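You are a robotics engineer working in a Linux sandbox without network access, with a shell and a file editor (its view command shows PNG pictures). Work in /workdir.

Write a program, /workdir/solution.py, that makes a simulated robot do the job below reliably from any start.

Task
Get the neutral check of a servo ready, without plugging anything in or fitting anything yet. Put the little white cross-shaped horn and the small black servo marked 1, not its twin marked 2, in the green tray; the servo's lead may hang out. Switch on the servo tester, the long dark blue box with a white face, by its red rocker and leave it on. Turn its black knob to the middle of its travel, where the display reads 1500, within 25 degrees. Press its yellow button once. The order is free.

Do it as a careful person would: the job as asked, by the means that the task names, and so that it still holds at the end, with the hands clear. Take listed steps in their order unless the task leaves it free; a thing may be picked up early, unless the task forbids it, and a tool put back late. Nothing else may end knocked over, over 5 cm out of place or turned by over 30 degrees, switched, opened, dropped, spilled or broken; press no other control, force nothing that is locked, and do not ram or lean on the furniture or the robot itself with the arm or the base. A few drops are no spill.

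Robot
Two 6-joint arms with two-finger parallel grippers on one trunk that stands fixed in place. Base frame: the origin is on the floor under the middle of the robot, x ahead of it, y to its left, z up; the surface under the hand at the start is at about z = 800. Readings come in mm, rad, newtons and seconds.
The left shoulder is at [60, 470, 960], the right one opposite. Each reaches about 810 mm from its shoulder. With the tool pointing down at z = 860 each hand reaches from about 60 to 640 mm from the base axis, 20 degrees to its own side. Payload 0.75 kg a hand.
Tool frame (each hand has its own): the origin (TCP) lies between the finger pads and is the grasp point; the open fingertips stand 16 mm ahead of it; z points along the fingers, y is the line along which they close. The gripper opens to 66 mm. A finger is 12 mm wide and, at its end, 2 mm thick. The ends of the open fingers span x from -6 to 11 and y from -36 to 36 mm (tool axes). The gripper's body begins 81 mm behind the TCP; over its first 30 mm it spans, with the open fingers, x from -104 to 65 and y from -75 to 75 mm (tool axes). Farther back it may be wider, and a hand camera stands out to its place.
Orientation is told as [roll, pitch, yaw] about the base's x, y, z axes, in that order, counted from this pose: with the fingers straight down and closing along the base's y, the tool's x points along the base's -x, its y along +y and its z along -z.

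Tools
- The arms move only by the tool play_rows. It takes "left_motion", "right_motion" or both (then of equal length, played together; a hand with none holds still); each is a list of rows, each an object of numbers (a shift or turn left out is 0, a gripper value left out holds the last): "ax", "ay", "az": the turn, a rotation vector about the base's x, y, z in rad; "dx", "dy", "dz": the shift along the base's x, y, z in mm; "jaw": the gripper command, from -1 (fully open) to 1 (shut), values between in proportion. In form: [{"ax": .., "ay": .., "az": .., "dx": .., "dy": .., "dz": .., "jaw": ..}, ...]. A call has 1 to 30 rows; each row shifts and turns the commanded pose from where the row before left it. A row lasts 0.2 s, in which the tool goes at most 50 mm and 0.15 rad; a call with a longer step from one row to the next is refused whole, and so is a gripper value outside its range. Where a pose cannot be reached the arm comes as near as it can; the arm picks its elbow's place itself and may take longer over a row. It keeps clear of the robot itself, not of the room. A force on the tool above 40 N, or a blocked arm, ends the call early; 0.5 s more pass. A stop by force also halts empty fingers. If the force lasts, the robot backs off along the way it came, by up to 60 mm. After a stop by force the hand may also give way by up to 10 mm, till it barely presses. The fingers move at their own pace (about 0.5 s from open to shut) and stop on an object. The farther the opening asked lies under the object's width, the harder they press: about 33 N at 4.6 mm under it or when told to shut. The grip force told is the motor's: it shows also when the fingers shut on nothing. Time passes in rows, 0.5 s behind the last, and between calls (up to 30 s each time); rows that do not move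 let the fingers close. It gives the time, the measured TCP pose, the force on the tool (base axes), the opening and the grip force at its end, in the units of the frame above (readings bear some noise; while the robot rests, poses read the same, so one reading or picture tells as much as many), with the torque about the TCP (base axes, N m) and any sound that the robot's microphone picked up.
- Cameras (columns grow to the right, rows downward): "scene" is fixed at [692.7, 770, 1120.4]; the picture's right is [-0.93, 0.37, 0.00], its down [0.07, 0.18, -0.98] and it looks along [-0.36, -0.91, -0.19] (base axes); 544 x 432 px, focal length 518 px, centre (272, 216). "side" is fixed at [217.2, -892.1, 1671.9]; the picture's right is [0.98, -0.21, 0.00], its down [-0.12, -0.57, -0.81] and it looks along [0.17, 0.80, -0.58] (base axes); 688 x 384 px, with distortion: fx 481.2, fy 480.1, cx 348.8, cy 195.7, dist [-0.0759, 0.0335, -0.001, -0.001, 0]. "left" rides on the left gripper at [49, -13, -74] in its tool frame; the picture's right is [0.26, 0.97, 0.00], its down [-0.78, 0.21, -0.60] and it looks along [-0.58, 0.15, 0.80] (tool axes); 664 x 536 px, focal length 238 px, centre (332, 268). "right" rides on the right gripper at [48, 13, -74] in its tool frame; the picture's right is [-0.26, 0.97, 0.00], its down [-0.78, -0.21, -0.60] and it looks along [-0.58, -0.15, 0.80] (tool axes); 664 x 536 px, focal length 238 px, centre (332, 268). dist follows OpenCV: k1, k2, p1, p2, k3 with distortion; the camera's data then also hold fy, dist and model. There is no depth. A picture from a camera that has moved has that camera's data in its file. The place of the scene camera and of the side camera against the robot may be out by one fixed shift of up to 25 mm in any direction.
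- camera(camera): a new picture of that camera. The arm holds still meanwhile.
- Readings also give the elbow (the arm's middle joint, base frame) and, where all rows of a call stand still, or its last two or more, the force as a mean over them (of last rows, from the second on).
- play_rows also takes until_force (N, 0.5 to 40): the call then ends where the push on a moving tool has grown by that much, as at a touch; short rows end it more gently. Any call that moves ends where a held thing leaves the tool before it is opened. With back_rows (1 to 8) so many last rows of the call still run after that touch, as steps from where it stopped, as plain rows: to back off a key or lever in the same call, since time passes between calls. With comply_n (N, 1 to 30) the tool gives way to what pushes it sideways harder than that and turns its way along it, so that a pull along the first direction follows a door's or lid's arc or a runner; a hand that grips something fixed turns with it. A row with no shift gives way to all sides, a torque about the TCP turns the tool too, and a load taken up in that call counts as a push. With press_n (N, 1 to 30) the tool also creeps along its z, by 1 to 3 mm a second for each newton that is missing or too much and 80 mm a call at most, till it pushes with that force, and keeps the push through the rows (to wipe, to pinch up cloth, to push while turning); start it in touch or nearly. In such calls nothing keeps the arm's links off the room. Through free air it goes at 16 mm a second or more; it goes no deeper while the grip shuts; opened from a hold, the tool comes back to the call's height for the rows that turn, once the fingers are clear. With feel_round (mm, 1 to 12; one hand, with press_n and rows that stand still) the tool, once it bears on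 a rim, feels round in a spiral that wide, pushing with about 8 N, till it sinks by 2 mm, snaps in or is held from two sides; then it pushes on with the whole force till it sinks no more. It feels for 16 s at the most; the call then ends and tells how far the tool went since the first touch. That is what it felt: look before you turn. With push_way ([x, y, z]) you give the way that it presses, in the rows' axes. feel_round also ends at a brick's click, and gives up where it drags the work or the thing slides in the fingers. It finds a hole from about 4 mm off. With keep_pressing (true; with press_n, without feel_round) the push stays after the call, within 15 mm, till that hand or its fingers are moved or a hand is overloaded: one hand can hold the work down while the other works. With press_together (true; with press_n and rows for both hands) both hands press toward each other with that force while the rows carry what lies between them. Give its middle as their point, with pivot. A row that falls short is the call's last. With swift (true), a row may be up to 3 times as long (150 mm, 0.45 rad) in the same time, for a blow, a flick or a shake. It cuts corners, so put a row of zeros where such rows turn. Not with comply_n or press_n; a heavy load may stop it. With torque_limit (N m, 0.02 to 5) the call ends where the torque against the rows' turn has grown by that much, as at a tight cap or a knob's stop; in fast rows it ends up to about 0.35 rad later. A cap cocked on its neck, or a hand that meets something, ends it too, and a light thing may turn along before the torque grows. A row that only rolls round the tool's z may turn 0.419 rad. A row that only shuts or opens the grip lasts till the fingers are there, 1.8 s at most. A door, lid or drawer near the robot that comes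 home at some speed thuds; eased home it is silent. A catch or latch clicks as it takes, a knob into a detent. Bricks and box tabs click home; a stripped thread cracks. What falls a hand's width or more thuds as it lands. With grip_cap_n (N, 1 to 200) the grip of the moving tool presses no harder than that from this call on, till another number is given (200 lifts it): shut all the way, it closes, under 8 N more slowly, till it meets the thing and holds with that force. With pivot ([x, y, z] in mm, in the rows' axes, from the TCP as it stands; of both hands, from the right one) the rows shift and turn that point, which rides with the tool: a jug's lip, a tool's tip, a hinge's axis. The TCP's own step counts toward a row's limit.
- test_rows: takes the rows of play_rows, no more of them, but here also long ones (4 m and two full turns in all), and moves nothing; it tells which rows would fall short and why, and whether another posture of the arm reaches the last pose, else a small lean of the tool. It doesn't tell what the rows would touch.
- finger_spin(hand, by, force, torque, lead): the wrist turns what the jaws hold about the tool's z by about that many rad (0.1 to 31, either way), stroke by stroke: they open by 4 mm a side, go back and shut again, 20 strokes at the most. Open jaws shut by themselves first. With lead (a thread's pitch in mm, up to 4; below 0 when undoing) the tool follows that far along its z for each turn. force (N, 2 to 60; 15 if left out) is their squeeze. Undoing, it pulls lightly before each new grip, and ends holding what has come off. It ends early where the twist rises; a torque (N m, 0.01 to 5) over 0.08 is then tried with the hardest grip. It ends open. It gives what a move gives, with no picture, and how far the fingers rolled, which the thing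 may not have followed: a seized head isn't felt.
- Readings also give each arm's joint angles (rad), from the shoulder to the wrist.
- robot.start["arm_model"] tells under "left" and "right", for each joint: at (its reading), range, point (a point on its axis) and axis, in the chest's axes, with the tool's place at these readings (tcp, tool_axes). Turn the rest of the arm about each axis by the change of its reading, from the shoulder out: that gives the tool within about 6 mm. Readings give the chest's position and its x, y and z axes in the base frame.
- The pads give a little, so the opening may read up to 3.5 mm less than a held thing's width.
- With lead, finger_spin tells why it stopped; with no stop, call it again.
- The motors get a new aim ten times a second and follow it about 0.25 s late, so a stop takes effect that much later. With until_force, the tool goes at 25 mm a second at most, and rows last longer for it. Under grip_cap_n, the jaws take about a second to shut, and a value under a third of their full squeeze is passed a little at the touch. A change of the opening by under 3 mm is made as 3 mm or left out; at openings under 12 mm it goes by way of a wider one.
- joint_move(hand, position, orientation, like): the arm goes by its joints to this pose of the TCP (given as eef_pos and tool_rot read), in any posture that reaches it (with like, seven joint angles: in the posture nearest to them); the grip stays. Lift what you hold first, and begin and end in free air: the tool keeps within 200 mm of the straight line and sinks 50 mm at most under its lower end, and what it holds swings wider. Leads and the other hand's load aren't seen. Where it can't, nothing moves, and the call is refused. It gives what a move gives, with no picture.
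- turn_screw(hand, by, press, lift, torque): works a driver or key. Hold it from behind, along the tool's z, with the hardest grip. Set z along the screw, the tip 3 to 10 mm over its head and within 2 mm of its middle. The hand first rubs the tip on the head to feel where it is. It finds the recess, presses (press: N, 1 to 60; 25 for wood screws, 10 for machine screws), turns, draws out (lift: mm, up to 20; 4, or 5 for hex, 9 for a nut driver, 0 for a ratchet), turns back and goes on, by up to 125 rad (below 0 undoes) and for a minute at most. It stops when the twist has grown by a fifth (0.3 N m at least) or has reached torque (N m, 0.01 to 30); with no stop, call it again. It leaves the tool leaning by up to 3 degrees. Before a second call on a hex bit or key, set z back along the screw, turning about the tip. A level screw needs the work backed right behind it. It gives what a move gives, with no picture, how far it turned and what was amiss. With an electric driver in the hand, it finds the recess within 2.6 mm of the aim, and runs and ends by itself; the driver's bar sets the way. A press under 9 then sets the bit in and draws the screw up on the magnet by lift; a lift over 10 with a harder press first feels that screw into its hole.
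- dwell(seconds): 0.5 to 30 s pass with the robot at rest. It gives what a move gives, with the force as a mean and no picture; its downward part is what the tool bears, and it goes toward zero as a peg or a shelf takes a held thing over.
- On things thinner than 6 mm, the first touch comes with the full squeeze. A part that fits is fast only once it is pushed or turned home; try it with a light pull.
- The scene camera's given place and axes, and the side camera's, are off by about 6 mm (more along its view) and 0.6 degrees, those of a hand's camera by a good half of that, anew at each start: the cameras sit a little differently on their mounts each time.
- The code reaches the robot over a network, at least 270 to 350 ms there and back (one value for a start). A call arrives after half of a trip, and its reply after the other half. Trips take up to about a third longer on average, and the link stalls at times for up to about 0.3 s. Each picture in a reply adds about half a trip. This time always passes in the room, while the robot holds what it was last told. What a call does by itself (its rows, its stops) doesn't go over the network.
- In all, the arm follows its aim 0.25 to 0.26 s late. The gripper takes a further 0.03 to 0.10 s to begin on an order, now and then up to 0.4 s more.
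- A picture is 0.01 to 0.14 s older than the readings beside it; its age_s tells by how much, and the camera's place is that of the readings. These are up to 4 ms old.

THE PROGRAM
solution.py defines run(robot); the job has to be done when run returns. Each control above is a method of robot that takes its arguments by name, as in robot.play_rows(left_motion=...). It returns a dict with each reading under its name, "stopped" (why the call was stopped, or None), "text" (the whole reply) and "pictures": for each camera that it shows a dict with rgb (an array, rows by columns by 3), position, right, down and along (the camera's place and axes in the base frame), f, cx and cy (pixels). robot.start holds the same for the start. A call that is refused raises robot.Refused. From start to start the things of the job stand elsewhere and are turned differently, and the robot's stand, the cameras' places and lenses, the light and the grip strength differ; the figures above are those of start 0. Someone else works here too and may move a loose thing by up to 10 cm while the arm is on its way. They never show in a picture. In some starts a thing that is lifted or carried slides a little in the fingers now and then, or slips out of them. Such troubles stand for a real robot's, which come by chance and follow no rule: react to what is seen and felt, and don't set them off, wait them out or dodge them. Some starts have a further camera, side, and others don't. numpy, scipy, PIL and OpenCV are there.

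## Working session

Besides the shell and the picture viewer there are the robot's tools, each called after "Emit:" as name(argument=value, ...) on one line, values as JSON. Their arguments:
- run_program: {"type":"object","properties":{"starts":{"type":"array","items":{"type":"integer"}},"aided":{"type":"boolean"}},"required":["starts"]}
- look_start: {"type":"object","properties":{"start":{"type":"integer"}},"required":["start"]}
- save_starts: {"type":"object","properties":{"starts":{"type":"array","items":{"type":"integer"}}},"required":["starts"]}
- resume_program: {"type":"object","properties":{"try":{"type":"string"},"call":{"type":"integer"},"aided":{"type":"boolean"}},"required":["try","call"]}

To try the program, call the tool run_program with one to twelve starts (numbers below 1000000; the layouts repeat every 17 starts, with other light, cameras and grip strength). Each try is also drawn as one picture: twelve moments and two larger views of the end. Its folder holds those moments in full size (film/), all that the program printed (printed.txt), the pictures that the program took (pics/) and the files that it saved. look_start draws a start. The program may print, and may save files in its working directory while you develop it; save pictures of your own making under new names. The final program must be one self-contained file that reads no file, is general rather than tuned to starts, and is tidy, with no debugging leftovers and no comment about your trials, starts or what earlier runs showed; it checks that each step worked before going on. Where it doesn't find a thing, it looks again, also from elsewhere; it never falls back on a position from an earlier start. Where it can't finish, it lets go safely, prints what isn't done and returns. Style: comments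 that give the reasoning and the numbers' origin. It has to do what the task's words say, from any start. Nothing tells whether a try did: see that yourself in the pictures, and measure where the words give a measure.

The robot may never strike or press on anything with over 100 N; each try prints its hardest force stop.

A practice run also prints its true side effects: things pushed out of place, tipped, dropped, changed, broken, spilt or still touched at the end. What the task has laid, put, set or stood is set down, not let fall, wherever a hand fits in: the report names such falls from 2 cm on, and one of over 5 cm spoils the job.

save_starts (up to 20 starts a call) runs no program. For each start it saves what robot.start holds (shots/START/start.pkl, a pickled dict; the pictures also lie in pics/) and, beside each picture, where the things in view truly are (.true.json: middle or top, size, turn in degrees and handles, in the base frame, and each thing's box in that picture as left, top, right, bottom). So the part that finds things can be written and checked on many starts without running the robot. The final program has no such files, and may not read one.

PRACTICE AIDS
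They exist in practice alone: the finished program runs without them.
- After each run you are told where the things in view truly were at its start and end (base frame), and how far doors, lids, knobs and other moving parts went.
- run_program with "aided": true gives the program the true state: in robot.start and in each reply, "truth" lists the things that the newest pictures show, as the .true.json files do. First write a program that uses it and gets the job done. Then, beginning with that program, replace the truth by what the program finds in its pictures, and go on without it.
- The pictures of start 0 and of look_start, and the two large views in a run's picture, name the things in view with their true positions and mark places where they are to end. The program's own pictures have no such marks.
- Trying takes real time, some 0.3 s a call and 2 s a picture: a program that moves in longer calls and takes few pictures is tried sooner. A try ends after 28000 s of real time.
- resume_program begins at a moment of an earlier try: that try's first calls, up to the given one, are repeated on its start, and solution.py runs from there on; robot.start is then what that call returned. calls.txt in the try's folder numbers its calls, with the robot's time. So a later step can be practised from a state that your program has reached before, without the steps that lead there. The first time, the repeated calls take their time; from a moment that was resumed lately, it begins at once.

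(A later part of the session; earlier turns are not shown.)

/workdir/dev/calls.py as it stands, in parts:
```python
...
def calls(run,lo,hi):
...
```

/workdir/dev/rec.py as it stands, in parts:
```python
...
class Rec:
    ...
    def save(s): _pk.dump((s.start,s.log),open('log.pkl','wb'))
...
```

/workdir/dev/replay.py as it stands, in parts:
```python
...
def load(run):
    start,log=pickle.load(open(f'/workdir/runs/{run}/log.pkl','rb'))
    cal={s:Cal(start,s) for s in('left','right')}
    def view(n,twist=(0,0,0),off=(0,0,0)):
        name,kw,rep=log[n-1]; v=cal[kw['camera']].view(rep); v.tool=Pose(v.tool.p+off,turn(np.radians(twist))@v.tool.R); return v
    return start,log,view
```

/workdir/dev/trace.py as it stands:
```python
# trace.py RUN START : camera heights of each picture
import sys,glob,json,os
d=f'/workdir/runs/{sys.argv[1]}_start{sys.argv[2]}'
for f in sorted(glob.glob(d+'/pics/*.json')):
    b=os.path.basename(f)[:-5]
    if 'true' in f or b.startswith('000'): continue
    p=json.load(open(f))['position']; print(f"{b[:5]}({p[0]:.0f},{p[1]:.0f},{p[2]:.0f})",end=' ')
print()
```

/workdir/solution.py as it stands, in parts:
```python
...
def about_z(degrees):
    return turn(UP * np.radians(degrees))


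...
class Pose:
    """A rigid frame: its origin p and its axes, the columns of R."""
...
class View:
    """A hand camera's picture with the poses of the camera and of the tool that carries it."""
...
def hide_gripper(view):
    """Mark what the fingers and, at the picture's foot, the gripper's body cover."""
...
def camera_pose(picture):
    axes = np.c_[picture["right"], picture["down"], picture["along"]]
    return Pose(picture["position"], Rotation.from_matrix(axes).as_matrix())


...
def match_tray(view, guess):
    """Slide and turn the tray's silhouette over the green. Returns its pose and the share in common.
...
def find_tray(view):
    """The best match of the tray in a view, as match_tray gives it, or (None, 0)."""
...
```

Emit:
run_program(starts=[103,104,105,106,107,108,109,110,111])

```text
start 103: the program ran to its end; ended at 362 s after 194 calls; force stops 0; side effects: none; picture: runs/022_start103/film.png
truly, at the start (base frame, mm): cross servo horn middle [353.0, 277.0, 802.0], turned -42.0 degrees; passed parts tray top [284.0, -12.0, 803.0], turned 94.0 degrees; number one micro servo middle [637.0, -150.0, 806.0], turned -40.0 degrees; passed parts tray middle [284.0, -12.0, 811.0], turned 94.0 degrees; tester power switch middle [684.0, 239.0, 830.0], turned to -0.0 degrees (shut 0.0, open 24.0); pulse knob middle [687.0, 95.0, 833.0], turned to 67.5 degrees (shut 0.0, open 270.0); centre button middle [666.0, 205.0, 830.0], slid to -0.0 (shut 0.0, open 2.0); power bank middle [511.0, -113.0, 807.0], turned -85.0 degrees; brass standoff middle [497.0, 133.0, 802.0], turned -50.0 degrees; servo holder middle [535.0, 210.0, 808.0], turned -90.0 degrees; battery pack middle [535.0, 350.0, 829.0], turned -80.0 degrees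; motor wire middle [571.0, -111.0, 803.0]; cable tie middle [516.0, -235.0, 802.0], turned 91.0 degrees; motor wire middle [577.0, -109.0, 804.0]; big speed controller middle [585.0, -71.0, 805.0], turned -63.0 degrees; small nylon gear middle [350.0, 450.0, 804.0], turned -90.0 degrees
truly, at the end (base frame, mm): cross servo horn middle [262.0, 29.0, 806.0], turned -69.0 degrees; passed parts tray top [284.0, -12.0, 803.0], turned 95.0 degrees; number one micro servo middle [290.0, -19.0, 812.0], turned -31.0 degrees; passed parts tray middle [284.0, -12.0, 811.0], turned 95.0 degrees; tester power switch middle [684.0, 239.0, 830.0], turned to 24.0 degrees (shut 0.0, open 24.0); pulse knob middle [687.0, 95.0, 833.0], turned to 134.2 degrees (shut 0.0, open 270.0); centre button middle [666.0, 205.0, 830.0], slid to -0.0 (shut 0.0, open 2.0); small nylon gear middle [350.0, 450.0, 804.0], turned -90.0 degrees; battery pack middle [508.0, 408.0, 807.0], turned -104.0 degrees; splitter board middle [515.0, -375.0, 804.0], turned -102.0 degrees; battery pack middle [535.0, 350.0, 829.0], turned -80.0 degrees; battery pack middle [544.0, 489.0, 807.0], turned -81.0 degrees; cable tie middle [516.0, -235.0, 802.0], turned 91.0 degrees; splitter board middle [590.0, -450.0, 804.0], turned -82.0 degrees; servo holder middle [535.0, 210.0, 808.0], turned -90.0 degrees; servo lead middle [286.0, -66.0, 819.0]
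truly, parts that move: tester power switch turns from 0 (shut) to 24 (open) degrees: -0 at the start, -0 to 24 on the way, 24 at the end; pulse knob turns from 0 (shut) to 270 (open) degrees: 67.5 at the start, 67.5 to 134.2 on the way, 134.2 at the end; centre button slides from 0 (shut) to 2 (open) mm: -0 at the start, -0 to 2 on the way, -0 at the end; sweep button slides from 0 (shut) to 2 (open) mm: -0 at the start, -0 to -0 on the way, -0 at the end; big controller power switch slides from 0 (shut) to 3 (open) mm: 0 at the start, 0 to 0 on the way, 0 at the end; charge button slides from 0 (shut) to 2 (open) mm: -0 at the start, -0 to -0 on the way, -0 at the end; number two servo shaft turns from -90 (shut) to 90 (open) degrees: 20 at the start, 20 to 20 on the way, 20 at the end
The neutral check is ready.

start 104: the program ran to its end; ended at 376 s after 202 calls; force stops 0; side effects: none; picture: runs/022_start104/film.png
truly, at the start (base frame, mm): cross servo horn middle [357.0, 270.0, 802.0], turned -110.0 degrees; passed parts tray top [391.0, 155.0, 803.0], turned 32.0 degrees; number one micro servo middle [637.0, -100.0, 806.0], turned -40.0 degrees; passed parts tray middle [391.0, 155.0, 811.0], turned 32.0 degrees; tester power switch middle [684.0, 289.0, 830.0], turned to -0.0 degrees (shut 0.0, open 24.0); pulse knob middle [687.0, 145.0, 833.0], turned to 67.5 degrees (shut 0.0, open 270.0); centre button middle [666.0, 255.0, 830.0], slid to -0.0 (shut 0.0, open 2.0); power bank middle [511.0, -63.0, 807.0], turned -84.0 degrees; cable tie middle [516.0, -185.0, 802.0], turned 91.0 degrees; motor wire middle [571.0, -61.0, 803.0]; motor wire middle [577.0, -59.0, 804.0]; big speed controller middle [585.0, -21.0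, 805.0], turned -63.0 degrees; number two micro servo middle [585.0, -102.0, 806.0], turned -39.0 degrees; servo lead middle [567.0, -163.0, 803.0]; brass standoff middle [497.0, 183.0, 802.0], turned -50.0 degrees; battery lead middle [624.0, -23.0, 802.0]
truly, at the end (base frame, mm): cross servo horn middle [278.0, 142.0, 806.0], turned -71.0 degrees; passed parts tray top [325.0, 149.0, 803.0], turned 32.0 degrees; number one micro servo middle [349.0, 153.0, 810.0], turned -28.0 degrees; passed parts tray middle [325.0, 149.0, 811.0], turned 32.0 degrees; tester power switch middle [684.0, 289.0, 830.0], turned to 23.8 degrees (shut 0.0, open 24.0); pulse knob middle [687.0, 145.0, 833.0], turned to 132.0 degrees (shut 0.0, open 270.0); centre button middle [666.0, 255.0, 830.0], slid to -0.0 (shut 0.0, open 2.0); small nylon gear middle [350.0, 500.0, 804.0], turned -90.0 degrees; battery pack middle [508.0, 458.0, 807.0], turned -104.0 degrees; battery pack middle [535.0, 400.0, 829.0], turned -80.0 degrees; splitter board middle [515.0, -325.0, 804.0], turned -102.0 degrees; number one servo plug middle [375.0, 164.0, 807.0], turned 87.0 degrees; servo holder middle [535.0, 260.0, 808.0], turned -90.0 degrees; servo lead middle [354.0, 111.0, 820.0]; battery pack middle [544.0, 540.0, 807.0], turned -81.0 degrees; splitter board middle [590.0, -400.0, 804.0], turned -82.0 degrees
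truly, parts that move: tester power switch turns from 0 (shut) to 24 (open) degrees: -0 at the start, -0 to 24 on the way, 23.8 at the end; pulse knob turns from 0 (shut) to 270 (open) degrees: 67.5 at the start, 67.5 to 132 on the way, 132 at the end; centre button slides from 0 (shut) to 2 (open) mm: -0 at the start, -0 to 2 on the way, -0 at the end; sweep button slides from 0 (shut) to 2 (open) mm: -0 at the start, -0 to -0 on the way, -0 at the end; store button slides from 0 (shut) to 2 (open) mm: -0 at the start, -0 to -0 on the way, -0 at the end; charge button slides from 0 (shut) to 2 (open) mm: -0 at the start, -0 to -0 on the way, -0 at the end; big controller power switch slides from 0 (shut) to 3 (open) mm: 0 at the start, 0 to 0 on the way, 0 at the end; parts scale tare button slides from 0 (shut) to 2 (open) mm: -0 at the start, -0 to -0 on the way, -0 at the end
The neutral check is ready.

start 105: the program ran to its end; ended at 367 s after 201 calls; force stops 0; side effects: none; picture: runs/022_start105/film.png
truly, at the start (base frame, mm): cross servo horn middle [373.0, 250.0, 802.0], turned 90.0 degrees; passed parts tray top [389.0, 119.0, 803.0], turned 117.0 degrees; number one micro servo middle [637.0, -150.0, 806.0], turned -40.0 degrees; passed parts tray middle [389.0, 119.0, 811.0], turned 117.0 degrees; tester power switch middle [684.0, 239.0, 830.0], turned to -0.0 degrees (shut 0.0, open 24.0); pulse knob middle [687.0, 95.0, 833.0], turned to 67.5 degrees (shut 0.0, open 270.0); centre button middle [666.0, 205.0, 830.0], slid to -0.0 (shut 0.0, open 2.0); power bank middle [511.0, -113.0, 807.0], turned -84.0 degrees; brass standoff middle [497.0, 133.0, 802.0], turned -50.0 degrees; small nylon gear middle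 [350.0, 450.0, 804.0], turned -90.0 degrees; battery pack middle [535.0, 350.0, 829.0], turned -80.0 degrees; servo holder middle [535.0, 210.0, 808.0], turned -90.0 degrees; motor wire middle [571.0, -111.0, 803.0]; battery pack middle [508.0, 408.0, 807.0], turned -104.0 degrees; big speed controller middle [585.0, -71.0, 805.0], turned -63.0 degrees; motor wire middle [577.0, -109.0, 804.0]
truly, at the end (base frame, mm): cross servo horn middle [287.0, 170.0, 806.0], turned 110.0 degrees; passed parts tray top [324.0, 140.0, 803.0], turned 117.0 degrees; number one micro servo middle [330.0, 148.0, 811.0], turned -26.0 degrees; passed parts tray middle [324.0, 140.0, 811.0], turned 117.0 degrees; tester power switch middle [684.0, 239.0, 830.0], turned to 23.9 degrees (shut 0.0, open 24.0); pulse knob middle [687.0, 95.0, 833.0], turned to 134.2 degrees (shut 0.0, open 270.0); centre button middle [666.0, 205.0, 830.0], slid to -0.0 (shut 0.0, open 2.0); small nylon gear middle [350.0, 450.0, 804.0], turned -90.0 degrees; splitter board middle [515.0, -375.0, 804.0], turned -102.0 degrees; battery pack middle [508.0, 408.0, 807.0], turned -104.0 degrees; battery pack middle [535.0, 350.0, 829.0], turned -80.0 degrees; wire offcut middle [500.0, -561.0, 801.0], turned -80.0 degrees; parts scale tare button middle [504.0, 570.0, 819.0], slid to -0.0 (shut 0.0, open 2.0); number one servo plug middle [353.0, 148.0, 805.0], turned 85.0 degrees; cable tie middle [516.0, -235.0, 802.0], turned 91.0 degrees; battery pack middle [544.0, 490.0, 807.0], turned -81.0 degrees
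truly, parts that move: tester power switch turns from 0 (shut) to 24 (open) degrees: -0 at the start, -0 to 24 on the way, 23.9 at the end; pulse knob turns from 0 (shut) to 270 (open) degrees: 67.5 at the start, 67.5 to 134.2 on the way, 134.2 at the end; centre button slides from 0 (shut) to 2 (open) mm: -0 at the start, -0 to 2 on the way, -0 at the end; sweep button slides from 0 (shut) to 2 (open) mm: -0 at the start, -0 to -0 on the way, -0 at the end; store button slides from 0 (shut) to 2 (open) mm: -0 at the start, -0 to -0 on the way, -0 at the end; charge button slides from 0 (shut) to 2 (open) mm: -0 at the start, -0 to -0 on the way, -0 at the end; big controller power switch slides from 0 (shut) to 3 (open) mm: 0 at the start, 0 to 0 on the way, 0 at the end; parts scale tare button slides from 0 (shut) to 2 (open) mm: -0 at the start, -0 to -0 on the way, -0 at the end
The neutral check is ready.

start 106: the program ran to its end; ended at 342 s after 198 calls; force stops 0; side effects: none; picture: runs/022_start106/film.png
truly, at the start (base frame, mm): cross servo horn middle [444.0, 189.0, 802.0], turned 120.0 degrees; passed parts tray top [330.0, 45.0, 803.0], turned 117.0 degrees; number one micro servo middle [637.0, -150.0, 806.0], turned -40.0 degrees; passed parts tray middle [330.0, 45.0, 811.0], turned 117.0 degrees; tester power switch middle [684.0, 239.0, 830.0], turned to -0.0 degrees (shut 0.0, open 24.0); pulse knob middle [687.0, 95.0, 833.0], turned to 67.5 degrees (shut 0.0, open 270.0); centre button middle [666.0, 205.0, 830.0], slid to -0.0 (shut 0.0, open 2.0); battery pack middle [535.0, 350.0, 829.0], turned -80.0 degrees; servo holder middle [535.0, 210.0, 808.0], turned -90.0 degrees; brass standoff middle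 [497.0, 133.0, 802.0], turned -50.0 degrees; battery pack middle [508.0, 408.0, 807.0], turned -104.0 degrees; small nylon gear middle [350.0, 450.0, 804.0], turned -90.0 degrees; power bank middle [511.0, -113.0, 807.0], turned -85.0 degrees; store button middle [634.0, 407.0, 828.0], slid to -0.0 (shut 0.0, open 2.0); sweep button middle [666.0, 165.0, 830.0], slid to -0.0 (shut 0.0, open 2.0); battery pack middle [544.0, 489.0, 807.0], turned -81.0 degrees
truly, at the end (base frame, mm): cross servo horn middle [295.0, 75.0, 806.0], turned 119.0 degrees; passed parts tray top [332.0, 45.0, 803.0], turned 117.0 degrees; number one micro servo middle [340.0, 49.0, 810.0], turned -30.0 degrees; passed parts tray middle [332.0, 45.0, 811.0], turned 117.0 degrees; tester power switch middle [684.0, 239.0, 830.0], turned to 24.0 degrees (shut 0.0, open 24.0); pulse knob middle [687.0, 95.0, 833.0], turned to 134.5 degrees (shut 0.0, open 270.0); centre button middle [666.0, 205.0, 830.0], slid to -0.0 (shut 0.0, open 2.0); small nylon gear middle [350.0, 450.0, 804.0], turned -90.0 degrees; battery pack middle [508.0, 408.0, 807.0], turned -104.0 degrees; splitter board middle [515.0, -375.0, 804.0], turned -102.0 degrees; battery pack middle [535.0, 350.0, 829.0], turned -80.0 degrees; battery pack middle [544.0, 489.0, 807.0], turned -81.0 degrees; cable tie middle [516.0, -235.0, 802.0], turned 91.0 degrees; splitter board middle [590.0, -450.0, 804.0], turned -82.0 degrees; servo holder middle [535.0, 210.0, 808.0], turned -90.0 degrees; servo lead middle [567.0, -213.0, 803.0]
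truly, parts that move: tester power switch turns from 0 (shut) to 24 (open) degrees: -0 at the start, -0 to 24 on the way, 24 at the end; pulse knob turns from 0 (shut) to 270 (open) degrees: 67.5 at the start, 67.5 to 134.5 on the way, 134.5 at the end; centre button slides from 0 (shut) to 2 (open) mm: -0 at the start, -0 to 2 on the way, -0 at the end; store button slides from 0 (shut) to 2 (open) mm: -0 at the start, -0 to -0 on the way, -0 at the end; sweep button slides from 0 (shut) to 2 (open) mm: -0 at the start, -0 to -0 on the way, -0 at the end; charge button slides from 0 (shut) to 2 (open) mm: -0 at the start, -0 to -0 on the way, -0 at the end; big controller power switch slides from 0 (shut) to 3 (open) mm: 0 at the start, 0 to 0 on the way, 0 at the end; number two servo shaft turns from -90 (shut) to 90 (open) degrees: 20 at the start, 20 to 20 on the way, 20 at the end
The neutral check is ready.

start 107: the program ran to its end; ended at 338 s after 188 calls; force stops 1, the hardest at 40 N; side effects: none; picture: runs/022_start107/film.png
truly, at the start (base frame, mm): cross servo horn middle [343.0, 150.0, 802.0], turned 121.0 degrees; passed parts tray top [351.0, 6.0, 803.0], turned -122.0 degrees; number one micro servo middle [637.0, -150.0, 806.0], turned -40.0 degrees; passed parts tray middle [351.0, 6.0, 811.0], turned -122.0 degrees; tester power switch middle [684.0, 239.0, 830.0], turned to -0.0 degrees (shut 0.0, open 24.0); pulse knob middle [687.0, 95.0, 833.0], turned to 67.5 degrees (shut 0.0, open 270.0); centre button middle [666.0, 205.0, 830.0], slid to -0.0 (shut 0.0, open 2.0); brass standoff middle [497.0, 133.0, 802.0], turned -50.0 degrees; servo holder middle [535.0, 210.0, 808.0], turned -90.0 degrees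; power bank middle [511.0, -113.0, 807.0], turned -85.0 degrees; battery pack middle [535.0, 350.0, 829.0], turned -80.0 degrees; small nylon gear middle [350.0, 450.0, 804.0], turned -90.0 degrees; battery pack middle [508.0, 408.0, 807.0], turned -104.0 degrees; cable tie middle [516.0, -235.0, 802.0], turned 91.0 degrees; motor wire middle [571.0, -111.0, 803.0]; motor wire middle [577.0, -109.0, 804.0]
truly, at the end (base frame, mm): cross servo horn middle [363.0, 52.0, 806.0], turned 125.0 degrees; passed parts tray top [352.0, 6.0, 803.0], turned -122.0 degrees; number one micro servo middle [339.0, 4.0, 811.0], turned -25.0 degrees; passed parts tray middle [352.0, 6.0, 811.0], turned -122.0 degrees; tester power switch middle [684.0, 239.0, 830.0], turned to 24.0 degrees (shut 0.0, open 24.0); pulse knob middle [687.0, 95.0, 833.0], turned to 134.2 degrees (shut 0.0, open 270.0); centre button middle [666.0, 205.0, 830.0], slid to -0.0 (shut 0.0, open 2.0); small nylon gear middle [350.0, 450.0, 804.0], turned -90.0 degrees; battery pack middle [508.0, 408.0, 807.0], turned -104.0 degrees; splitter board middle [515.0, -375.0, 804.0], turned -102.0 degrees; battery pack middle [535.0, 350.0, 829.0], turned -80.0 degrees; parts scale tare button middle [504.0, 570.0, 819.0], slid to -0.0 (shut 0.0, open 2.0); battery pack middle [544.0, 489.0, 807.0], turned -81.0 degrees; cable tie middle [516.0, -235.0, 802.0], turned 91.0 degrees; splitter board middle [590.0, -450.0, 804.0], turned -82.0 degrees; servo holder middle [535.0, 210.0, 808.0], turned -90.0 degrees
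truly, parts that move: tester power switch turns from 0 (shut) to 24 (open) degrees: -0 at the start, -0 to 24 on the way, 24 at the end; pulse knob turns from 0 (shut) to 270 (open) degrees: 67.5 at the start, 67.5 to 134.2 on the way, 134.2 at the end; centre button slides from 0 (shut) to 2 (open) mm: -0 at the start, -0 to 2 on the way, -0 at the end; sweep button slides from 0 (shut) to 2 (open) mm: -0 at the start, -0 to -0 on the way, -0 at the end; store button slides from 0 (shut) to 2 (open) mm: -0 at the start, -0 to -0 on the way, -0 at the end; charge button slides from 0 (shut) to 2 (open) mm: -0 at the start, -0 to -0 on the way, -0 at the end; big controller power switch slides from 0 (shut) to 3 (open) mm: 0 at the start, 0 to 0 on the way, 0 at the end; parts scale tare button slides from 0 (shut) to 2 (open) mm: -0 at the start, -0 to -0 on the way, -0 at the end
The neutral check is ready.

start 108: the program ran to its end; ended at 456 s after 244 calls; force stops 4, the hardest at 40 N; side effects: none; picture: runs/022_start108/film.png
truly, at the start (base frame, mm): cross servo horn middle [343.0, 199.0, 802.0], turned -109.0 degrees; passed parts tray top [372.0, -94.0, 803.0], turned -86.0 degrees; number one micro servo middle [637.0, -200.0, 806.0], turned -40.0 degrees; passed parts tray middle [372.0, -94.0, 811.0], turned -86.0 degrees; tester power switch middle [684.0, 189.0, 830.0], turned to -0.0 degrees (shut 0.0, open 24.0); pulse knob middle [687.0, 45.0, 833.0], turned to 67.5 degrees (shut 0.0, open 270.0); centre button middle [666.0, 155.0, 830.0], slid to -0.0 (shut 0.0, open 2.0); power bank middle [511.0, -163.0, 807.0], turned -85.0 degrees; brass standoff middle [497.0, 83.0, 802.0], turned -50.0 degrees;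 servo holder middle [535.0, 160.0, 808.0], turned -90.0 degrees; battery pack middle [535.0, 300.0, 829.0], turned -80.0 degrees; small nylon gear middle [350.0, 400.0, 804.0], turned -90.0 degrees; cable tie middle [516.0, -285.0, 802.0], turned 91.0 degrees; motor wire middle [571.0, -161.0, 803.0]; motor wire middle [577.0, -159.0, 804.0]; big speed controller middle [585.0, -121.0, 805.0], turned -63.0 degrees
truly, at the end (base frame, mm): cross servo horn middle [350.0, -53.0, 806.0], turned -63.0 degrees; passed parts tray top [372.0, -94.0, 803.0], turned -86.0 degrees; number one micro servo middle [379.0, -100.0, 812.0], turned -41.0 degrees; passed parts tray middle [372.0, -94.0, 811.0], turned -86.0 degrees; tester power switch middle [684.0, 189.0, 830.0], turned to 23.6 degrees (shut 0.0, open 24.0); pulse knob middle [687.0, 45.0, 833.0], turned to 131.0 degrees (shut 0.0, open 270.0); centre button middle [666.0, 155.0, 830.0], slid to -0.0 (shut 0.0, open 2.0); small nylon gear middle [350.0, 400.0, 804.0], turned -90.0 degrees; battery pack middle [508.0, 358.0, 807.0], turned -104.0 degrees; splitter board middle [515.0, -425.0, 804.0], turned -102.0 degrees; parts scale tare button middle [504.0, 520.0, 819.0], slid to -0.0 (shut 0.0, open 2.0); battery pack middle [535.0, 300.0, 829.0], turned -80.0 degrees; cable tie middle [516.0, -285.0, 802.0], turned 91.0 degrees; battery pack middle [544.0, 439.0, 807.0], turned -81.0 degrees; servo lead middle [368.0, -144.0, 819.0]; servo lead middle [567.0, -263.0, 803.0]
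truly, parts that move: tester power switch turns from 0 (shut) to 24 (open) degrees: -0 at the start, -0 to 24 on the way, 23.6 at the end; pulse knob turns from 0 (shut) to 270 (open) degrees: 67.5 at the start, 67.5 to 131 on the way, 131 at the end; centre button slides from 0 (shut) to 2 (open) mm: -0 at the start, -0 to 2 on the way, -0 at the end; sweep button slides from 0 (shut) to 2 (open) mm: -0 at the start, -0 to -0 on the way, -0 at the end; store button slides from 0 (shut) to 2 (open) mm: -0 at the start, -0 to -0 on the way, -0 at the end; big controller power switch slides from 0 (shut) to 3 (open) mm: 0 at the start, 0 to 0 on the way, 0 at the end; parts scale tare button slides from 0 (shut) to 2 (open) mm: -0 at the start, -0 to -0 on the way, -0 at the end; number two servo shaft turns from -90 (shut) to 90 (open) degrees: 20 at the start, 20 to 20 on the way, 20 at the end
The neutral check is ready.

start 109: the program ran to its end; ended at 377 s after 203 calls; force stops 0; side effects: none; picture: runs/022_start109/film.png
truly, at the start (base frame, mm): cross servo horn middle [360.0, 106.0, 802.0], turned -131.0 degrees; passed parts tray top [329.0, -41.0, 803.0], turned -95.0 degrees; number one micro servo middle [637.0, -150.0, 806.0], turned -40.0 degrees; passed parts tray middle [329.0, -41.0, 811.0], turned -95.0 degrees; tester power switch middle [684.0, 239.0, 830.0], turned to -0.0 degrees (shut 0.0, open 24.0); pulse knob middle [687.0, 95.0, 833.0], turned to 67.5 degrees (shut 0.0, open 270.0); centre button middle [666.0, 205.0, 830.0], slid to -0.0 (shut 0.0, open 2.0); brass standoff middle [497.0, 133.0, 802.0], turned -50.0 degrees; power bank middle [511.0, -113.0, 807.0], turned -84.0 degrees; servo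 holder middle [535.0, 210.0, 808.0], turned -90.0 degrees; battery pack middle [535.0, 350.0, 829.0], turned -80.0 degrees; cable tie middle [516.0, -235.0, 802.0], turned 91.0 degrees; motor wire middle [571.0, -111.0, 803.0]; small nylon gear middle [350.0, 450.0, 804.0], turned -90.0 degrees; motor wire middle [577.0, -109.0, 804.0]; big speed controller middle [585.0, -71.0, 805.0], turned -63.0 degrees
truly, at the end (base frame, mm): cross servo horn middle [314.0, 1.0, 806.0], turned -63.0 degrees; passed parts tray top [327.0, -44.0, 803.0], turned -94.0 degrees; number one micro servo middle [331.0, -52.0, 812.0], turned -33.0 degrees; passed parts tray middle [327.0, -44.0, 811.0], turned -94.0 degrees; tester power switch middle [684.0, 239.0, 830.0], turned to 24.0 degrees (shut 0.0, open 24.0); pulse knob middle [687.0, 95.0, 833.0], turned to 134.7 degrees (shut 0.0, open 270.0); centre button middle [666.0, 205.0, 830.0], slid to -0.0 (shut 0.0, open 2.0); battery pack middle [508.0, 408.0, 807.0], turned -104.0 degrees; splitter board middle [515.0, -375.0, 804.0], turned -102.0 degrees; battery pack middle [535.0, 350.0, 829.0], turned -80.0 degrees; battery pack middle [544.0, 490.0, 807.0], turned -81.0 degrees; cable tie middle [516.0, -235.0, 802.0], turned 91.0 degrees; servo lead middle [323.0, -99.0, 819.0]; splitter board middle [590.0, -450.0, 804.0], turned -82.0 degrees; servo holder middle [535.0, 210.0, 808.0], turned -90.0 degrees; servo lead middle [567.0, -213.0, 803.0]
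truly, parts that move: tester power switch turns from 0 (shut) to 24 (open) degrees: -0 at the start, -0 to 24 on the way, 24 at the end; pulse knob turns from 0 (shut) to 270 (open) degrees: 67.5 at the start, 67.5 to 134.7 on the way, 134.7 at the end; centre button slides from 0 (shut) to 2 (open) mm: -0 at the start, -0 to 2 on the way, -0 at the end; sweep button slides from 0 (shut) to 2 (open) mm: -0 at the start, -0 to -0 on the way, -0 at the end; big controller power switch slides from 0 (shut) to 3 (open) mm: 0 at the start, 0 to 0 on the way, 0 at the end; number two servo shaft turns from -90 (shut) to 90 (open) degrees: 20 at the start, 20 to 20 on the way, 20 at the end
The neutral check is ready.

start 110: the program ran to its end; ended at 342 s after 195 calls; force stops 0; side effects: none; picture: runs/022_start110/film.png
truly, at the start (base frame, mm): cross servo horn middle [353.0, 356.0, 802.0], turned -31.0 degrees; passed parts tray top [393.0, 120.0, 803.0], turned -21.0 degrees; number one micro servo middle [637.0, -100.0, 806.0], turned -40.0 degrees; passed parts tray middle [393.0, 120.0, 811.0], turned -21.0 degrees; tester power switch middle [684.0, 289.0, 830.0], turned to -0.0 degrees (shut 0.0, open 24.0); pulse knob middle [687.0, 145.0, 833.0], turned to 67.5 degrees (shut 0.0, open 270.0); centre button middle [666.0, 255.0, 830.0], slid to -0.0 (shut 0.0, open 2.0); battery pack middle [535.0, 400.0, 829.0], turned -80.0 degrees; servo holder middle [535.0, 260.0, 808.0], turned -90.0 degrees; brass standoff middle [497.0, 183.0, 802.0], turned -50.0 degrees; battery pack middle [508.0, 458.0, 807.0], turned -104.0 degrees; small nylon gear middle [350.0, 500.0, 804.0], turned -90.0 degrees; store button middle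 [634.0, 457.0, 828.0], slid to -0.0 (shut 0.0, open 2.0); power bank middle [511.0, -63.0, 807.0], turned -84.0 degrees; sweep button middle [666.0, 215.0, 830.0], slid to -0.0 (shut 0.0, open 2.0); charge button middle [634.0, 489.0, 828.0], slid to -0.0 (shut 0.0, open 2.0)
truly, at the end (base frame, mm): cross servo horn middle [362.0, 152.0, 806.0], turned -87.0 degrees; passed parts tray top [393.0, 120.0, 803.0], turned -21.0 degrees; number one micro servo middle [431.0, 118.0, 813.0], turned -37.0 degrees; passed parts tray middle [393.0, 120.0, 811.0], turned -21.0 degrees; tester power switch middle [684.0, 289.0, 830.0], turned to 24.0 degrees (shut 0.0, open 24.0); pulse knob middle [687.0, 145.0, 833.0], turned to 133.9 degrees (shut 0.0, open 270.0); centre button middle [666.0, 255.0, 830.0], slid to -0.0 (shut 0.0, open 2.0); small nylon gear middle [350.0, 500.0, 804.0], turned -90.0 degrees; battery pack middle [508.0, 458.0, 807.0], turned -104.0 degrees; battery pack middle [535.0, 400.0, 829.0], turned -80.0 degrees; splitter board middle [515.0, -325.0, 804.0], turned -102.0 degrees; servo holder middle [535.0, 260.0, 808.0], turned -90.0 degrees; battery pack middle [544.0, 540.0, 807.0], turned -81.0 degrees; splitter board middle [590.0, -400.0, 804.0], turned -82.0 degrees; cable tie middle [516.0, -185.0, 802.0], turned 91.0 degrees; brass standoff middle [497.0, 183.0, 802.0], turned -50.0 degrees
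truly, parts that move: tester power switch turns from 0 (shut) to 24 (open) degrees: -0 at the start, -0 to 24 on the way, 24 at the end; pulse knob turns from 0 (shut) to 270 (open) degrees: 67.5 at the start, 67.5 to 133.9 on the way, 133.9 at the end; centre button slides from 0 (shut) to 2 (open) mm: -0 at the start, -0 to 2 on the way, -0 at the end; store button slides from 0 (shut) to 2 (open) mm: -0 at the start, -0 to -0 on the way, -0 at the end; sweep button slides from 0 (shut) to 2 (open) mm: -0 at the start, -0 to -0 on the way, -0 at the end; charge button slides from 0 (shut) to 2 (open) mm: -0 at the start, -0 to -0 on the way, -0 at the end; big controller power switch slides from 0 (shut) to 3 (open) mm: 0 at the start, 0 to 0 on the way, 0 at the end; parts scale tare button slides from 0 (shut) to 2 (open) mm: -0 at the start, -0 to -0 on the way, -0 at the end
The neutral check is ready.

start 111: the program ran to its end; ended at 432 s after 233 calls; force stops 2, the hardest at 40 N; side effects: none; picture: runs/022_start111/film.png
truly, at the start (base frame, mm): cross servo horn middle [396.0, 291.0, 802.0], turned 90.0 degrees; passed parts tray top [304.0, 130.0, 803.0], turned -61.0 degrees; number one micro servo middle [637.0, -150.0, 806.0], turned -40.0 degrees; passed parts tray middle [304.0, 130.0, 811.0], turned -61.0 degrees; tester power switch middle [684.0, 239.0, 830.0], turned to -0.0 degrees (shut 0.0, open 24.0); pulse knob middle [687.0, 95.0, 833.0], turned to 67.5 degrees (shut 0.0, open 270.0); centre button middle [666.0, 205.0, 830.0], slid to -0.0 (shut 0.0, open 2.0); small nylon gear middle [350.0, 450.0, 804.0], turned -90.0 degrees; battery pack middle [535.0, 350.0, 829.0], turned -80.0 degrees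; power bank middle [511.0, -113.0, 807.0], turned -85.0 degrees; servo holder middle [535.0, 210.0, 808.0], turned -90.0 degrees; brass standoff middle [497.0, 133.0, 802.0], turned -50.0 degrees; battery pack middle [508.0, 408.0, 807.0], turned -104.0 degrees; big speed controller middle [585.0, -71.0, 805.0], turned -63.0 degrees; motor wire middle [577.0, -109.0, 804.0]; cable tie middle [516.0, -235.0, 802.0], turned 91.0 degrees
truly, at the end (base frame, mm): cross servo horn middle [271.0, 160.0, 806.0], turned 126.0 degrees; passed parts tray top [305.0, 131.0, 803.0], turned -61.0 degrees; number one micro servo middle [315.0, 131.0, 810.0], turned -26.0 degrees; passed parts tray middle [305.0, 131.0, 811.0], turned -61.0 degrees; tester power switch middle [684.0, 239.0, 830.0], turned to 23.9 degrees (shut 0.0, open 24.0); pulse knob middle [687.0, 95.0, 833.0], turned to 133.0 degrees (shut 0.0, open 270.0); centre button middle [666.0, 205.0, 830.0], slid to -0.0 (shut 0.0, open 2.0); small nylon gear middle [350.0, 450.0, 804.0], turned -90.0 degrees; battery pack middle [508.0, 408.0, 807.0], turned -104.0 degrees; splitter board middle [515.0, -375.0, 804.0], turned -102.0 degrees; battery pack middle [535.0, 350.0, 829.0], turned -80.0 degrees; parts scale tare button middle [504.0, 570.0, 819.0], slid to -0.0 (shut 0.0, open 2.0); battery pack middle [544.0, 489.0, 807.0], turned -81.0 degrees; cable tie middle [516.0, -235.0, 802.0], turned 91.0 degrees; splitter board middle [590.0, -450.0, 804.0], turned -82.0 degrees; servo holder middle [535.0, 210.0, 808.0], turned -90.0 degrees
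truly, parts that move: tester power switch turns from 0 (shut) to 24 (open) degrees: -0 at the start, -0 to 24 on the way, 23.9 at the end; pulse knob turns from 0 (shut) to 270 (open) degrees: 67.5 at the start, 67.5 to 133 on the way, 133 at the end; centre button slides from 0 (shut) to 2 (open) mm: -0 at the start, -0 to 2 on the way, -0 at the end; sweep button slides from 0 (shut) to 2 (open) mm: -0 at the start, -0 to -0 on the way, -0 at the end; store button slides from 0 (shut) to 2 (open) mm: -0 at the start, -0 to -0 on the way, -0 at the end; charge button slides from 0 (shut) to 2 (open) mm: -0 at the start, -0 to -0 on the way, -0 at the end; big controller power switch slides from 0 (shut) to 3 (open) mm: 0 at the start, 0 to 0 on the way, 0 at the end; parts scale tare button slides from 0 (shut) to 2 (open) mm: -0 at the start, -0 to -0 on the way, -0 at the end
The neutral check is ready.
```

```bash
cd /workdir && python3 - <<'EOF'
import glob,os,numpy as np,cv2
from PIL import Image, ImageDraw
rows=[]
for s in (104,105):
    fs=sorted(glob.glob(f'runs/022_start{s}/film/*.png'))
    out=[]
    for f in fs:
        im=np.array(Image.open(f).convert('RGB')).astype(float)
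        g=((im[...,1]-im[...,::2].max(-1))/(im[...,1]+20)>0.2).astype(np.uint8)
        g=cv2.morphologyEx(g,cv2.MORPH_CLOSE,np.ones((5,5)))
        n,lab,st,c=cv2.connectedComponentsWithStats(g); k=1+st[1:,4].argmax()
        out.append(f"{os.path.basename(f)[3:-4]}:{st[k,0]}-{st[k,0]+st[k,2]}")
    print(s,' '.join(out))
    rows.append([Image.open(f).convert('RGB').resize((326,259)) for f in fs[:4]])
    for t,f in zip(rows[-1],fs): ImageDraw.Draw(t).text((4,4),f"{s} {os.path.basename(f)[3:-4]}",fill='yellow')
W=Image.new('RGB',(326*4,259*2))
for j,r in enumerate(rows):
    for i,t in enumerate(r): W.paste(t,(326*i,259*j))
W.save('pics/moved.png')
EOF
for s in 104 105 108 111; do echo "-- $s"; python3 dev/trace.py 022 $s | sed -E 's/_([lr])\(/\1(/g'; done
```

```text
104 0s:266-348 24s:266-347 43s:266-347 66s:266-347 91s:266-347 110s:266-347 137s:266-347 165s:266-347 208s:240-319 261s:240-319 308s:250-295 376s:241-321
105 0s:308-409 24s:309-409 44s:308-409 69s:309-409 95s:309-409 112s:309-409 141s:309-409 170s:308-409 212s:346-444 264s:346-444 309s:346-444 367s:346-444
-- 104
015l(531,270,1043) 017l(584,269,945) 021l(610,294,929) 025l(608,294,903) 032l(584,268,944) 035l(584,270,947) 041l(592,144,918) 044l(593,144,889) 061l(586,267,950) 068l(592,149,915) 072l(592,148,891) 089l(585,267,948) 091l(586,269,949) 095l(589,266,931) 097l(589,265,907) 104l(586,268,945) 110l(297,253,1068) 112l(319,216,988) 116l(268,335,1022) 121l(356,313,967) 124l(360,313,926) 127l(360,313,907) 144l(303,168,931) 148l(292,243,1069) 150l(255,220,989) 154l(235,170,930) 167l(233,249,1068) 170l(256,219,989) 180r(252,-5,1071) 182r(274,34,991) 188r(540,-172,979) 191r(570,-162,927) 197r(572,-161,886) 200r(570,-160,865) 216r(287,78,955) 218r(290,86,886) 229r(239,-24,1068) 231r(267,36,989) 233r(243,-26,1067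) 236r(267,32,987) 
-- 105
014l(510,232,1050) 017l(573,236,951) 021l(606,255,926) 023l(606,255,902) 035l(570,234,951) 037l(572,235,954) 044l(590,103,906) 047l(588,102,882) 065l(569,236,952) 072l(593,112,911) 076l(589,110,885) 093l(569,236,953) 095l(572,237,954) 098l(585,226,928) 101l(585,225,903) 108l(572,235,950) 112l(303,208,1071) 115l(322,182,991) 118l(289,305,1024) 123l(356,294,966) 126l(358,293,927) 130l(359,292,906) 145l(311,170,932) 148l(296,210,1070) 150l(263,208,991) 154l(246,194,932) 166l(238,238,1070) 168l(264,206,990) 179r(258,-13,1069) 181r(274,11,991) 187r(521,-223,980) 191r(570,-205,934) 194r(571,-202,894) 198r(573,-202,873) 213r(286,65,960) 215r(287,72,891) 228r(266,-8,1070) 230r(277,16,991) 232r(266,-10,1066) 234r(277,15,990) 
-- 108
012l(508,211,1015) 015l(558,218,946) 020l(610,220,921) 022l(610,217,896) 031l(560,210,946) 034l(558,215,947) 041l(603,80,893) 047l(605,88,871) 070l(557,216,949) 077l(602,80,892) 084l(599,82,867) 102l(579,206,949) 108l(601,79,897) 116l(606,88,871) 136l(555,216,949) 142l(605,86,897) 144l(608,93,872) 156l(558,213,948) 158l(560,216,948) 162l(589,190,920) 165l(588,190,894) 173l(560,213,945) 178l(298,50,1062) 180l(319,24,984) 185l(256,277,1021) 189l(346,252,962) 193l(345,252,923) 196l(346,249,905) 212l(313,0,919) 222l(296,56,1066) 224l(321,14,986) 234r(287,-193,1073) 236r(314,-155,994) 241r(537,-245,985) 244r(577,-248,944) 247r(576,-246,905) 250r(576,-246,885) 265r(319,-143,970) 267r(312,-144,903) 277r(281,-195,1072) 279r(308,-161,993) 282r(282,-193,1073) 284r(305,-161,992) 
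-- 111
014l(529,211,1028) 016l(572,236,952) 020l(609,257,921) 022l(608,258,898) 030l(571,236,953) 032l(569,236,950) 039l(590,105,905) 041l(590,110,876) 065l(575,237,952) 072l(589,112,906) 077l(594,114,880) 095l(575,238,952) 098l(571,237,951) 101l(588,228,924) 105l(588,227,900) 114l(571,236,950) 120l(213,241,1069) 122l(244,206,987) 126l(294,340,1025) 130l(386,340,961) 134l(386,339,924) 137l(387,339,905) 151l(235,194,929) 161l(226,240,1070) 163l(249,209,988) 174r(244,-21,1072) 176r(272,22,993) 182r(537,-238,981) 186r(572,-204,936) 190r(570,-201,893) 194r(571,-201,874) 208r(242,-23,1072) 210r(263,25,990) 216r(520,-211,985) 220r(570,-202,933) 224r(568,-202,892) 227r(570,-201,874) 246r(271,59,961) 249r(267,60,893) 263r(240,-21,1068) 265r(254,6,990) 267r(240,-19,1067) 269r(259,30,988) 
```

View /workdir/pics/moved.png

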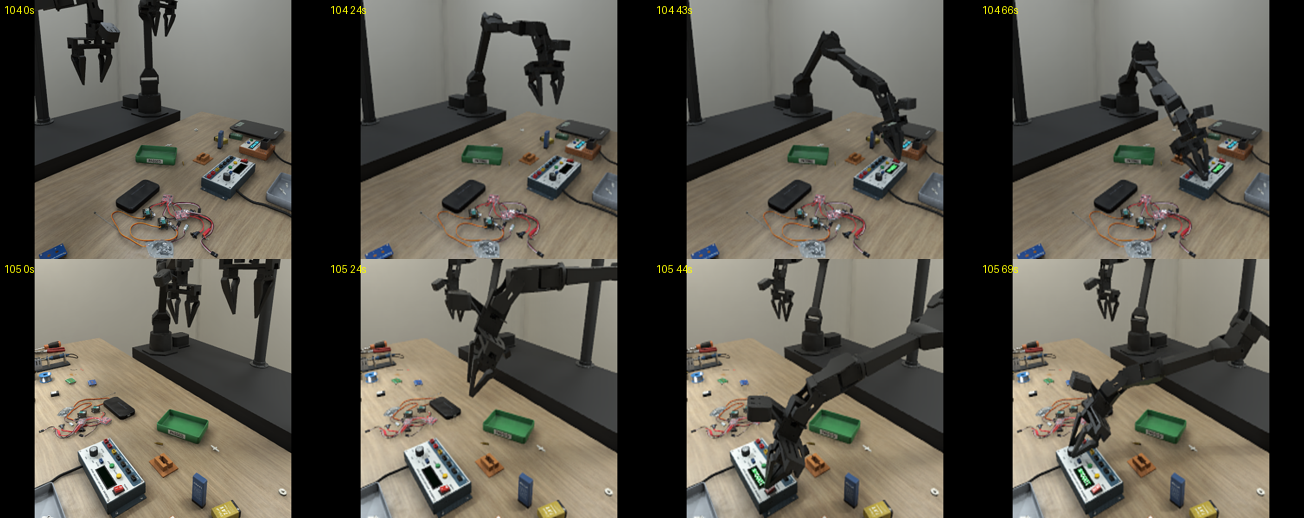

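```bash
cd /workdir && python3 - <<'EOF'
import json,sys,numpy as np,pickle
from PIL import Image, ImageDraw
sys.path.insert(0,'.')
import solution as S
tiles=[]
for s,ns in((104,(110,112,116,121)),(105,(112,115,118,123))):
    t={l.split()[0]:l.split()[1] for l in open(f'runs/022_start{s}/calls.txt')}
    for n in ns:
        f=f'runs/022_start{s}/pics/{n:03d}_left'
        pic=json.load(open(f+'.json')); im=Image.open(f+'.png').convert('RGB'); pic['rgb']=np.array(im)
        v=S.View(pic,S.camera_pose(pic),S.Pose([0,0,0]),66)
        p,sh=S.find_tray(v)
        print(s,n,t[str(n)],'s cam z',pic['position'][2],'tray',None if p is None else p.p[:2].round(),round(sh,2))
        im=im.resize((332,268)); ImageDraw.Draw(im).text((4,4),f"{s} call {n} {t[str(n)]} s",fill='yellow'); tiles.append(im)
W=Image.new('RGB',(332*4,268*2))
for i,t in enumerate(tiles): W.paste(t,(332*(i%4),268*(i//4)))
W.save('pics/moved2.png')
EOF
```

```text
104 110 198.8 s cam z 1068.5 tray [392. 158.] 0.97
104 112 203.6 s cam z 988.3 tray [391. 156.] 0.97
104 116 210.5 s cam z 1022.0 tray [387. 156.] 0.65
104 121 218.1 s cam z 966.7 tray [389. 155.] 0.47
105 112 205.7 s cam z 1071.4 tray [392. 109.] 0.98
105 115 212.1 s cam z 991.3 tray [390. 110.] 0.98
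105 118 216.3 s cam z 1023.9 tray [393. 110.] 0.71
105 123 223.4 s cam z 966.3 tray [390. 106.] 0.81
```

View /workdir/pics/moved2.png

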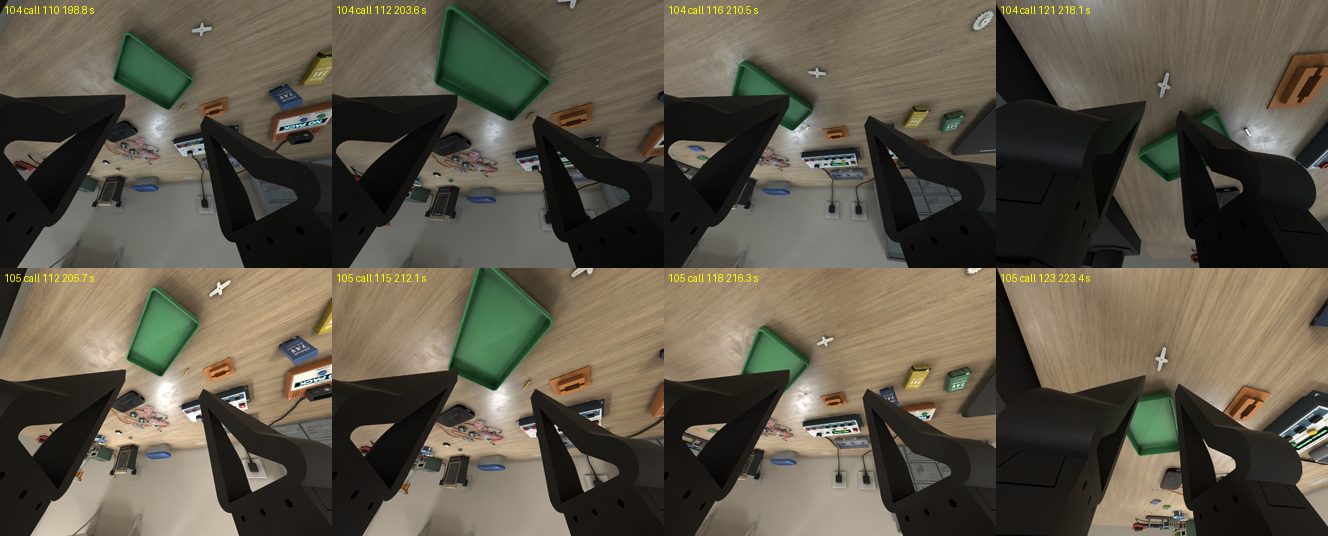

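```bash
cd /workdir && tail -1 runs/022_start104/calls.txt; python3 - <<'EOF'
import json,sys,glob,numpy as np,pickle
from PIL import Image, ImageDraw
sys.path.insert(0,'.')
import solution as S
tiles=[]
for s,ns in((104,(124,127,144)),(105,(126,130,145))):
    t={l.split()[0]:l.split()[1] for l in open(f'runs/022_start{s}/calls.txt')}
    for n in ns:
        f=f'runs/022_start{s}/pics/{n:03d}_left'
        pic=json.load(open(f+'.json')); im=Image.open(f+'.png').convert('RGB'); pic['rgb']=np.array(im)
        v=S.View(pic,S.camera_pose(pic),S.Pose([0,0,0]),28 if n<140 else 17); S.hide_gripper(v)
        res=[S.match_tray(v,S.Pose([*p,800],S.about_z(a))) for p,a in ({104:(((391,155),32),((325,149),32)),105:(((389,119),117),((324,140),117))}[s])]
        print(s,n,t[str(n)],'s',[(p.p[:2].round(),round(sh,2)) for p,sh in res])
        im=im.resize((332,268)); ImageDraw.Draw(im).text((4,4),f"{s} call {n} {t[str(n)]} s",fill='yellow'); tiles.append(im)
    f=glob.glob(f'runs/022_start{s}/film/08_*')[0]
    im=Image.open(f).convert('RGB').resize((332,268)); ImageDraw.Draw(im).text((4,4),f.split('/')[-1],fill='yellow'); tiles.append(im)
W=Image.new('RGB',(332*4,268*2))
for i,t in enumerate(tiles): W.paste(t,(332*(i%4),268*(i//4)))
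W.save('pics/moved2.png')
EOF
```

```text
202 376.3 s play_rows
104 124 223.0 s [(array([316., 150.]), np.float64(0.73)), (array([315., 151.]), np.float64(0.73))]
104 127 228.3 s [(array([320., 138.]), np.float64(0.74)), (array([319., 137.]), np.float64(0.74))]
104 144 260.9 s [(array([309., 164.]), np.float64(0.86)), (array([309., 164.]), np.float64(0.86))]
105 126 227.5 s [(array([374.,  62.]), np.float64(0.31)), (array([363.,  61.]), np.float64(0.3))]
105 130 233.5 s [(array([379.,  53.]), np.float64(0.33)), (array([377.,  42.]), np.float64(0.33))]
105 145 264.0 s [(array([319., 141.]), np.float64(0.84)), (array([319., 141.]), np.float64(0.84))]
```

View /workdir/pics/moved2.png

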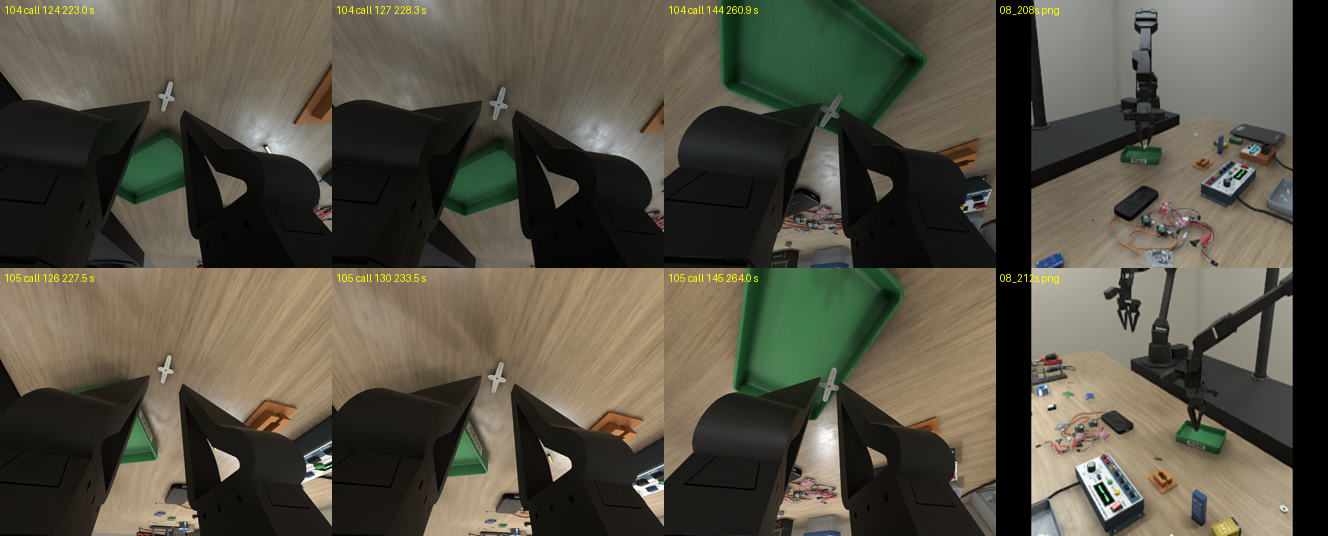

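```bash
cd /workdir && sed -n '194,208p' runs/022_start111/calls.txt | tr '\n' ';'; python3 - <<'EOF'
from PIL import Image, ImageDraw
W=Image.new('RGB',(3*400,340))
for i,n in enumerate((194,227,269)):
    im=Image.open(f'runs/022_start111/pics/{n:03d}_right.png').convert('RGB').crop((200,70,480,308)).resize((400,340),Image.LANCZOS)
    ImageDraw.Draw(im).text((4,4),str(n),fill='yellow'); W.paste(im,(400*i,0))
W.save('pics/s111.png')
EOF
cmp solution.py old/final_b.py && echo same
```

```text
194 360.2 s play_rows;195 361.9 s play_rows;196 363.3 s play_rows;197 364.9 s play_rows;198 367.0 s play_rows;199 368.8 s play_rows;200 371.1 s play_rows;201 373.1 s play_rows;202 375.9 s play_rows;203 378.0 s play_rows;204 380.2 s play_rows;205 382.9 s play_rows;206 384.9 s play_rows;207 385.3 s camera;208 387.5 s play_rows;same
```

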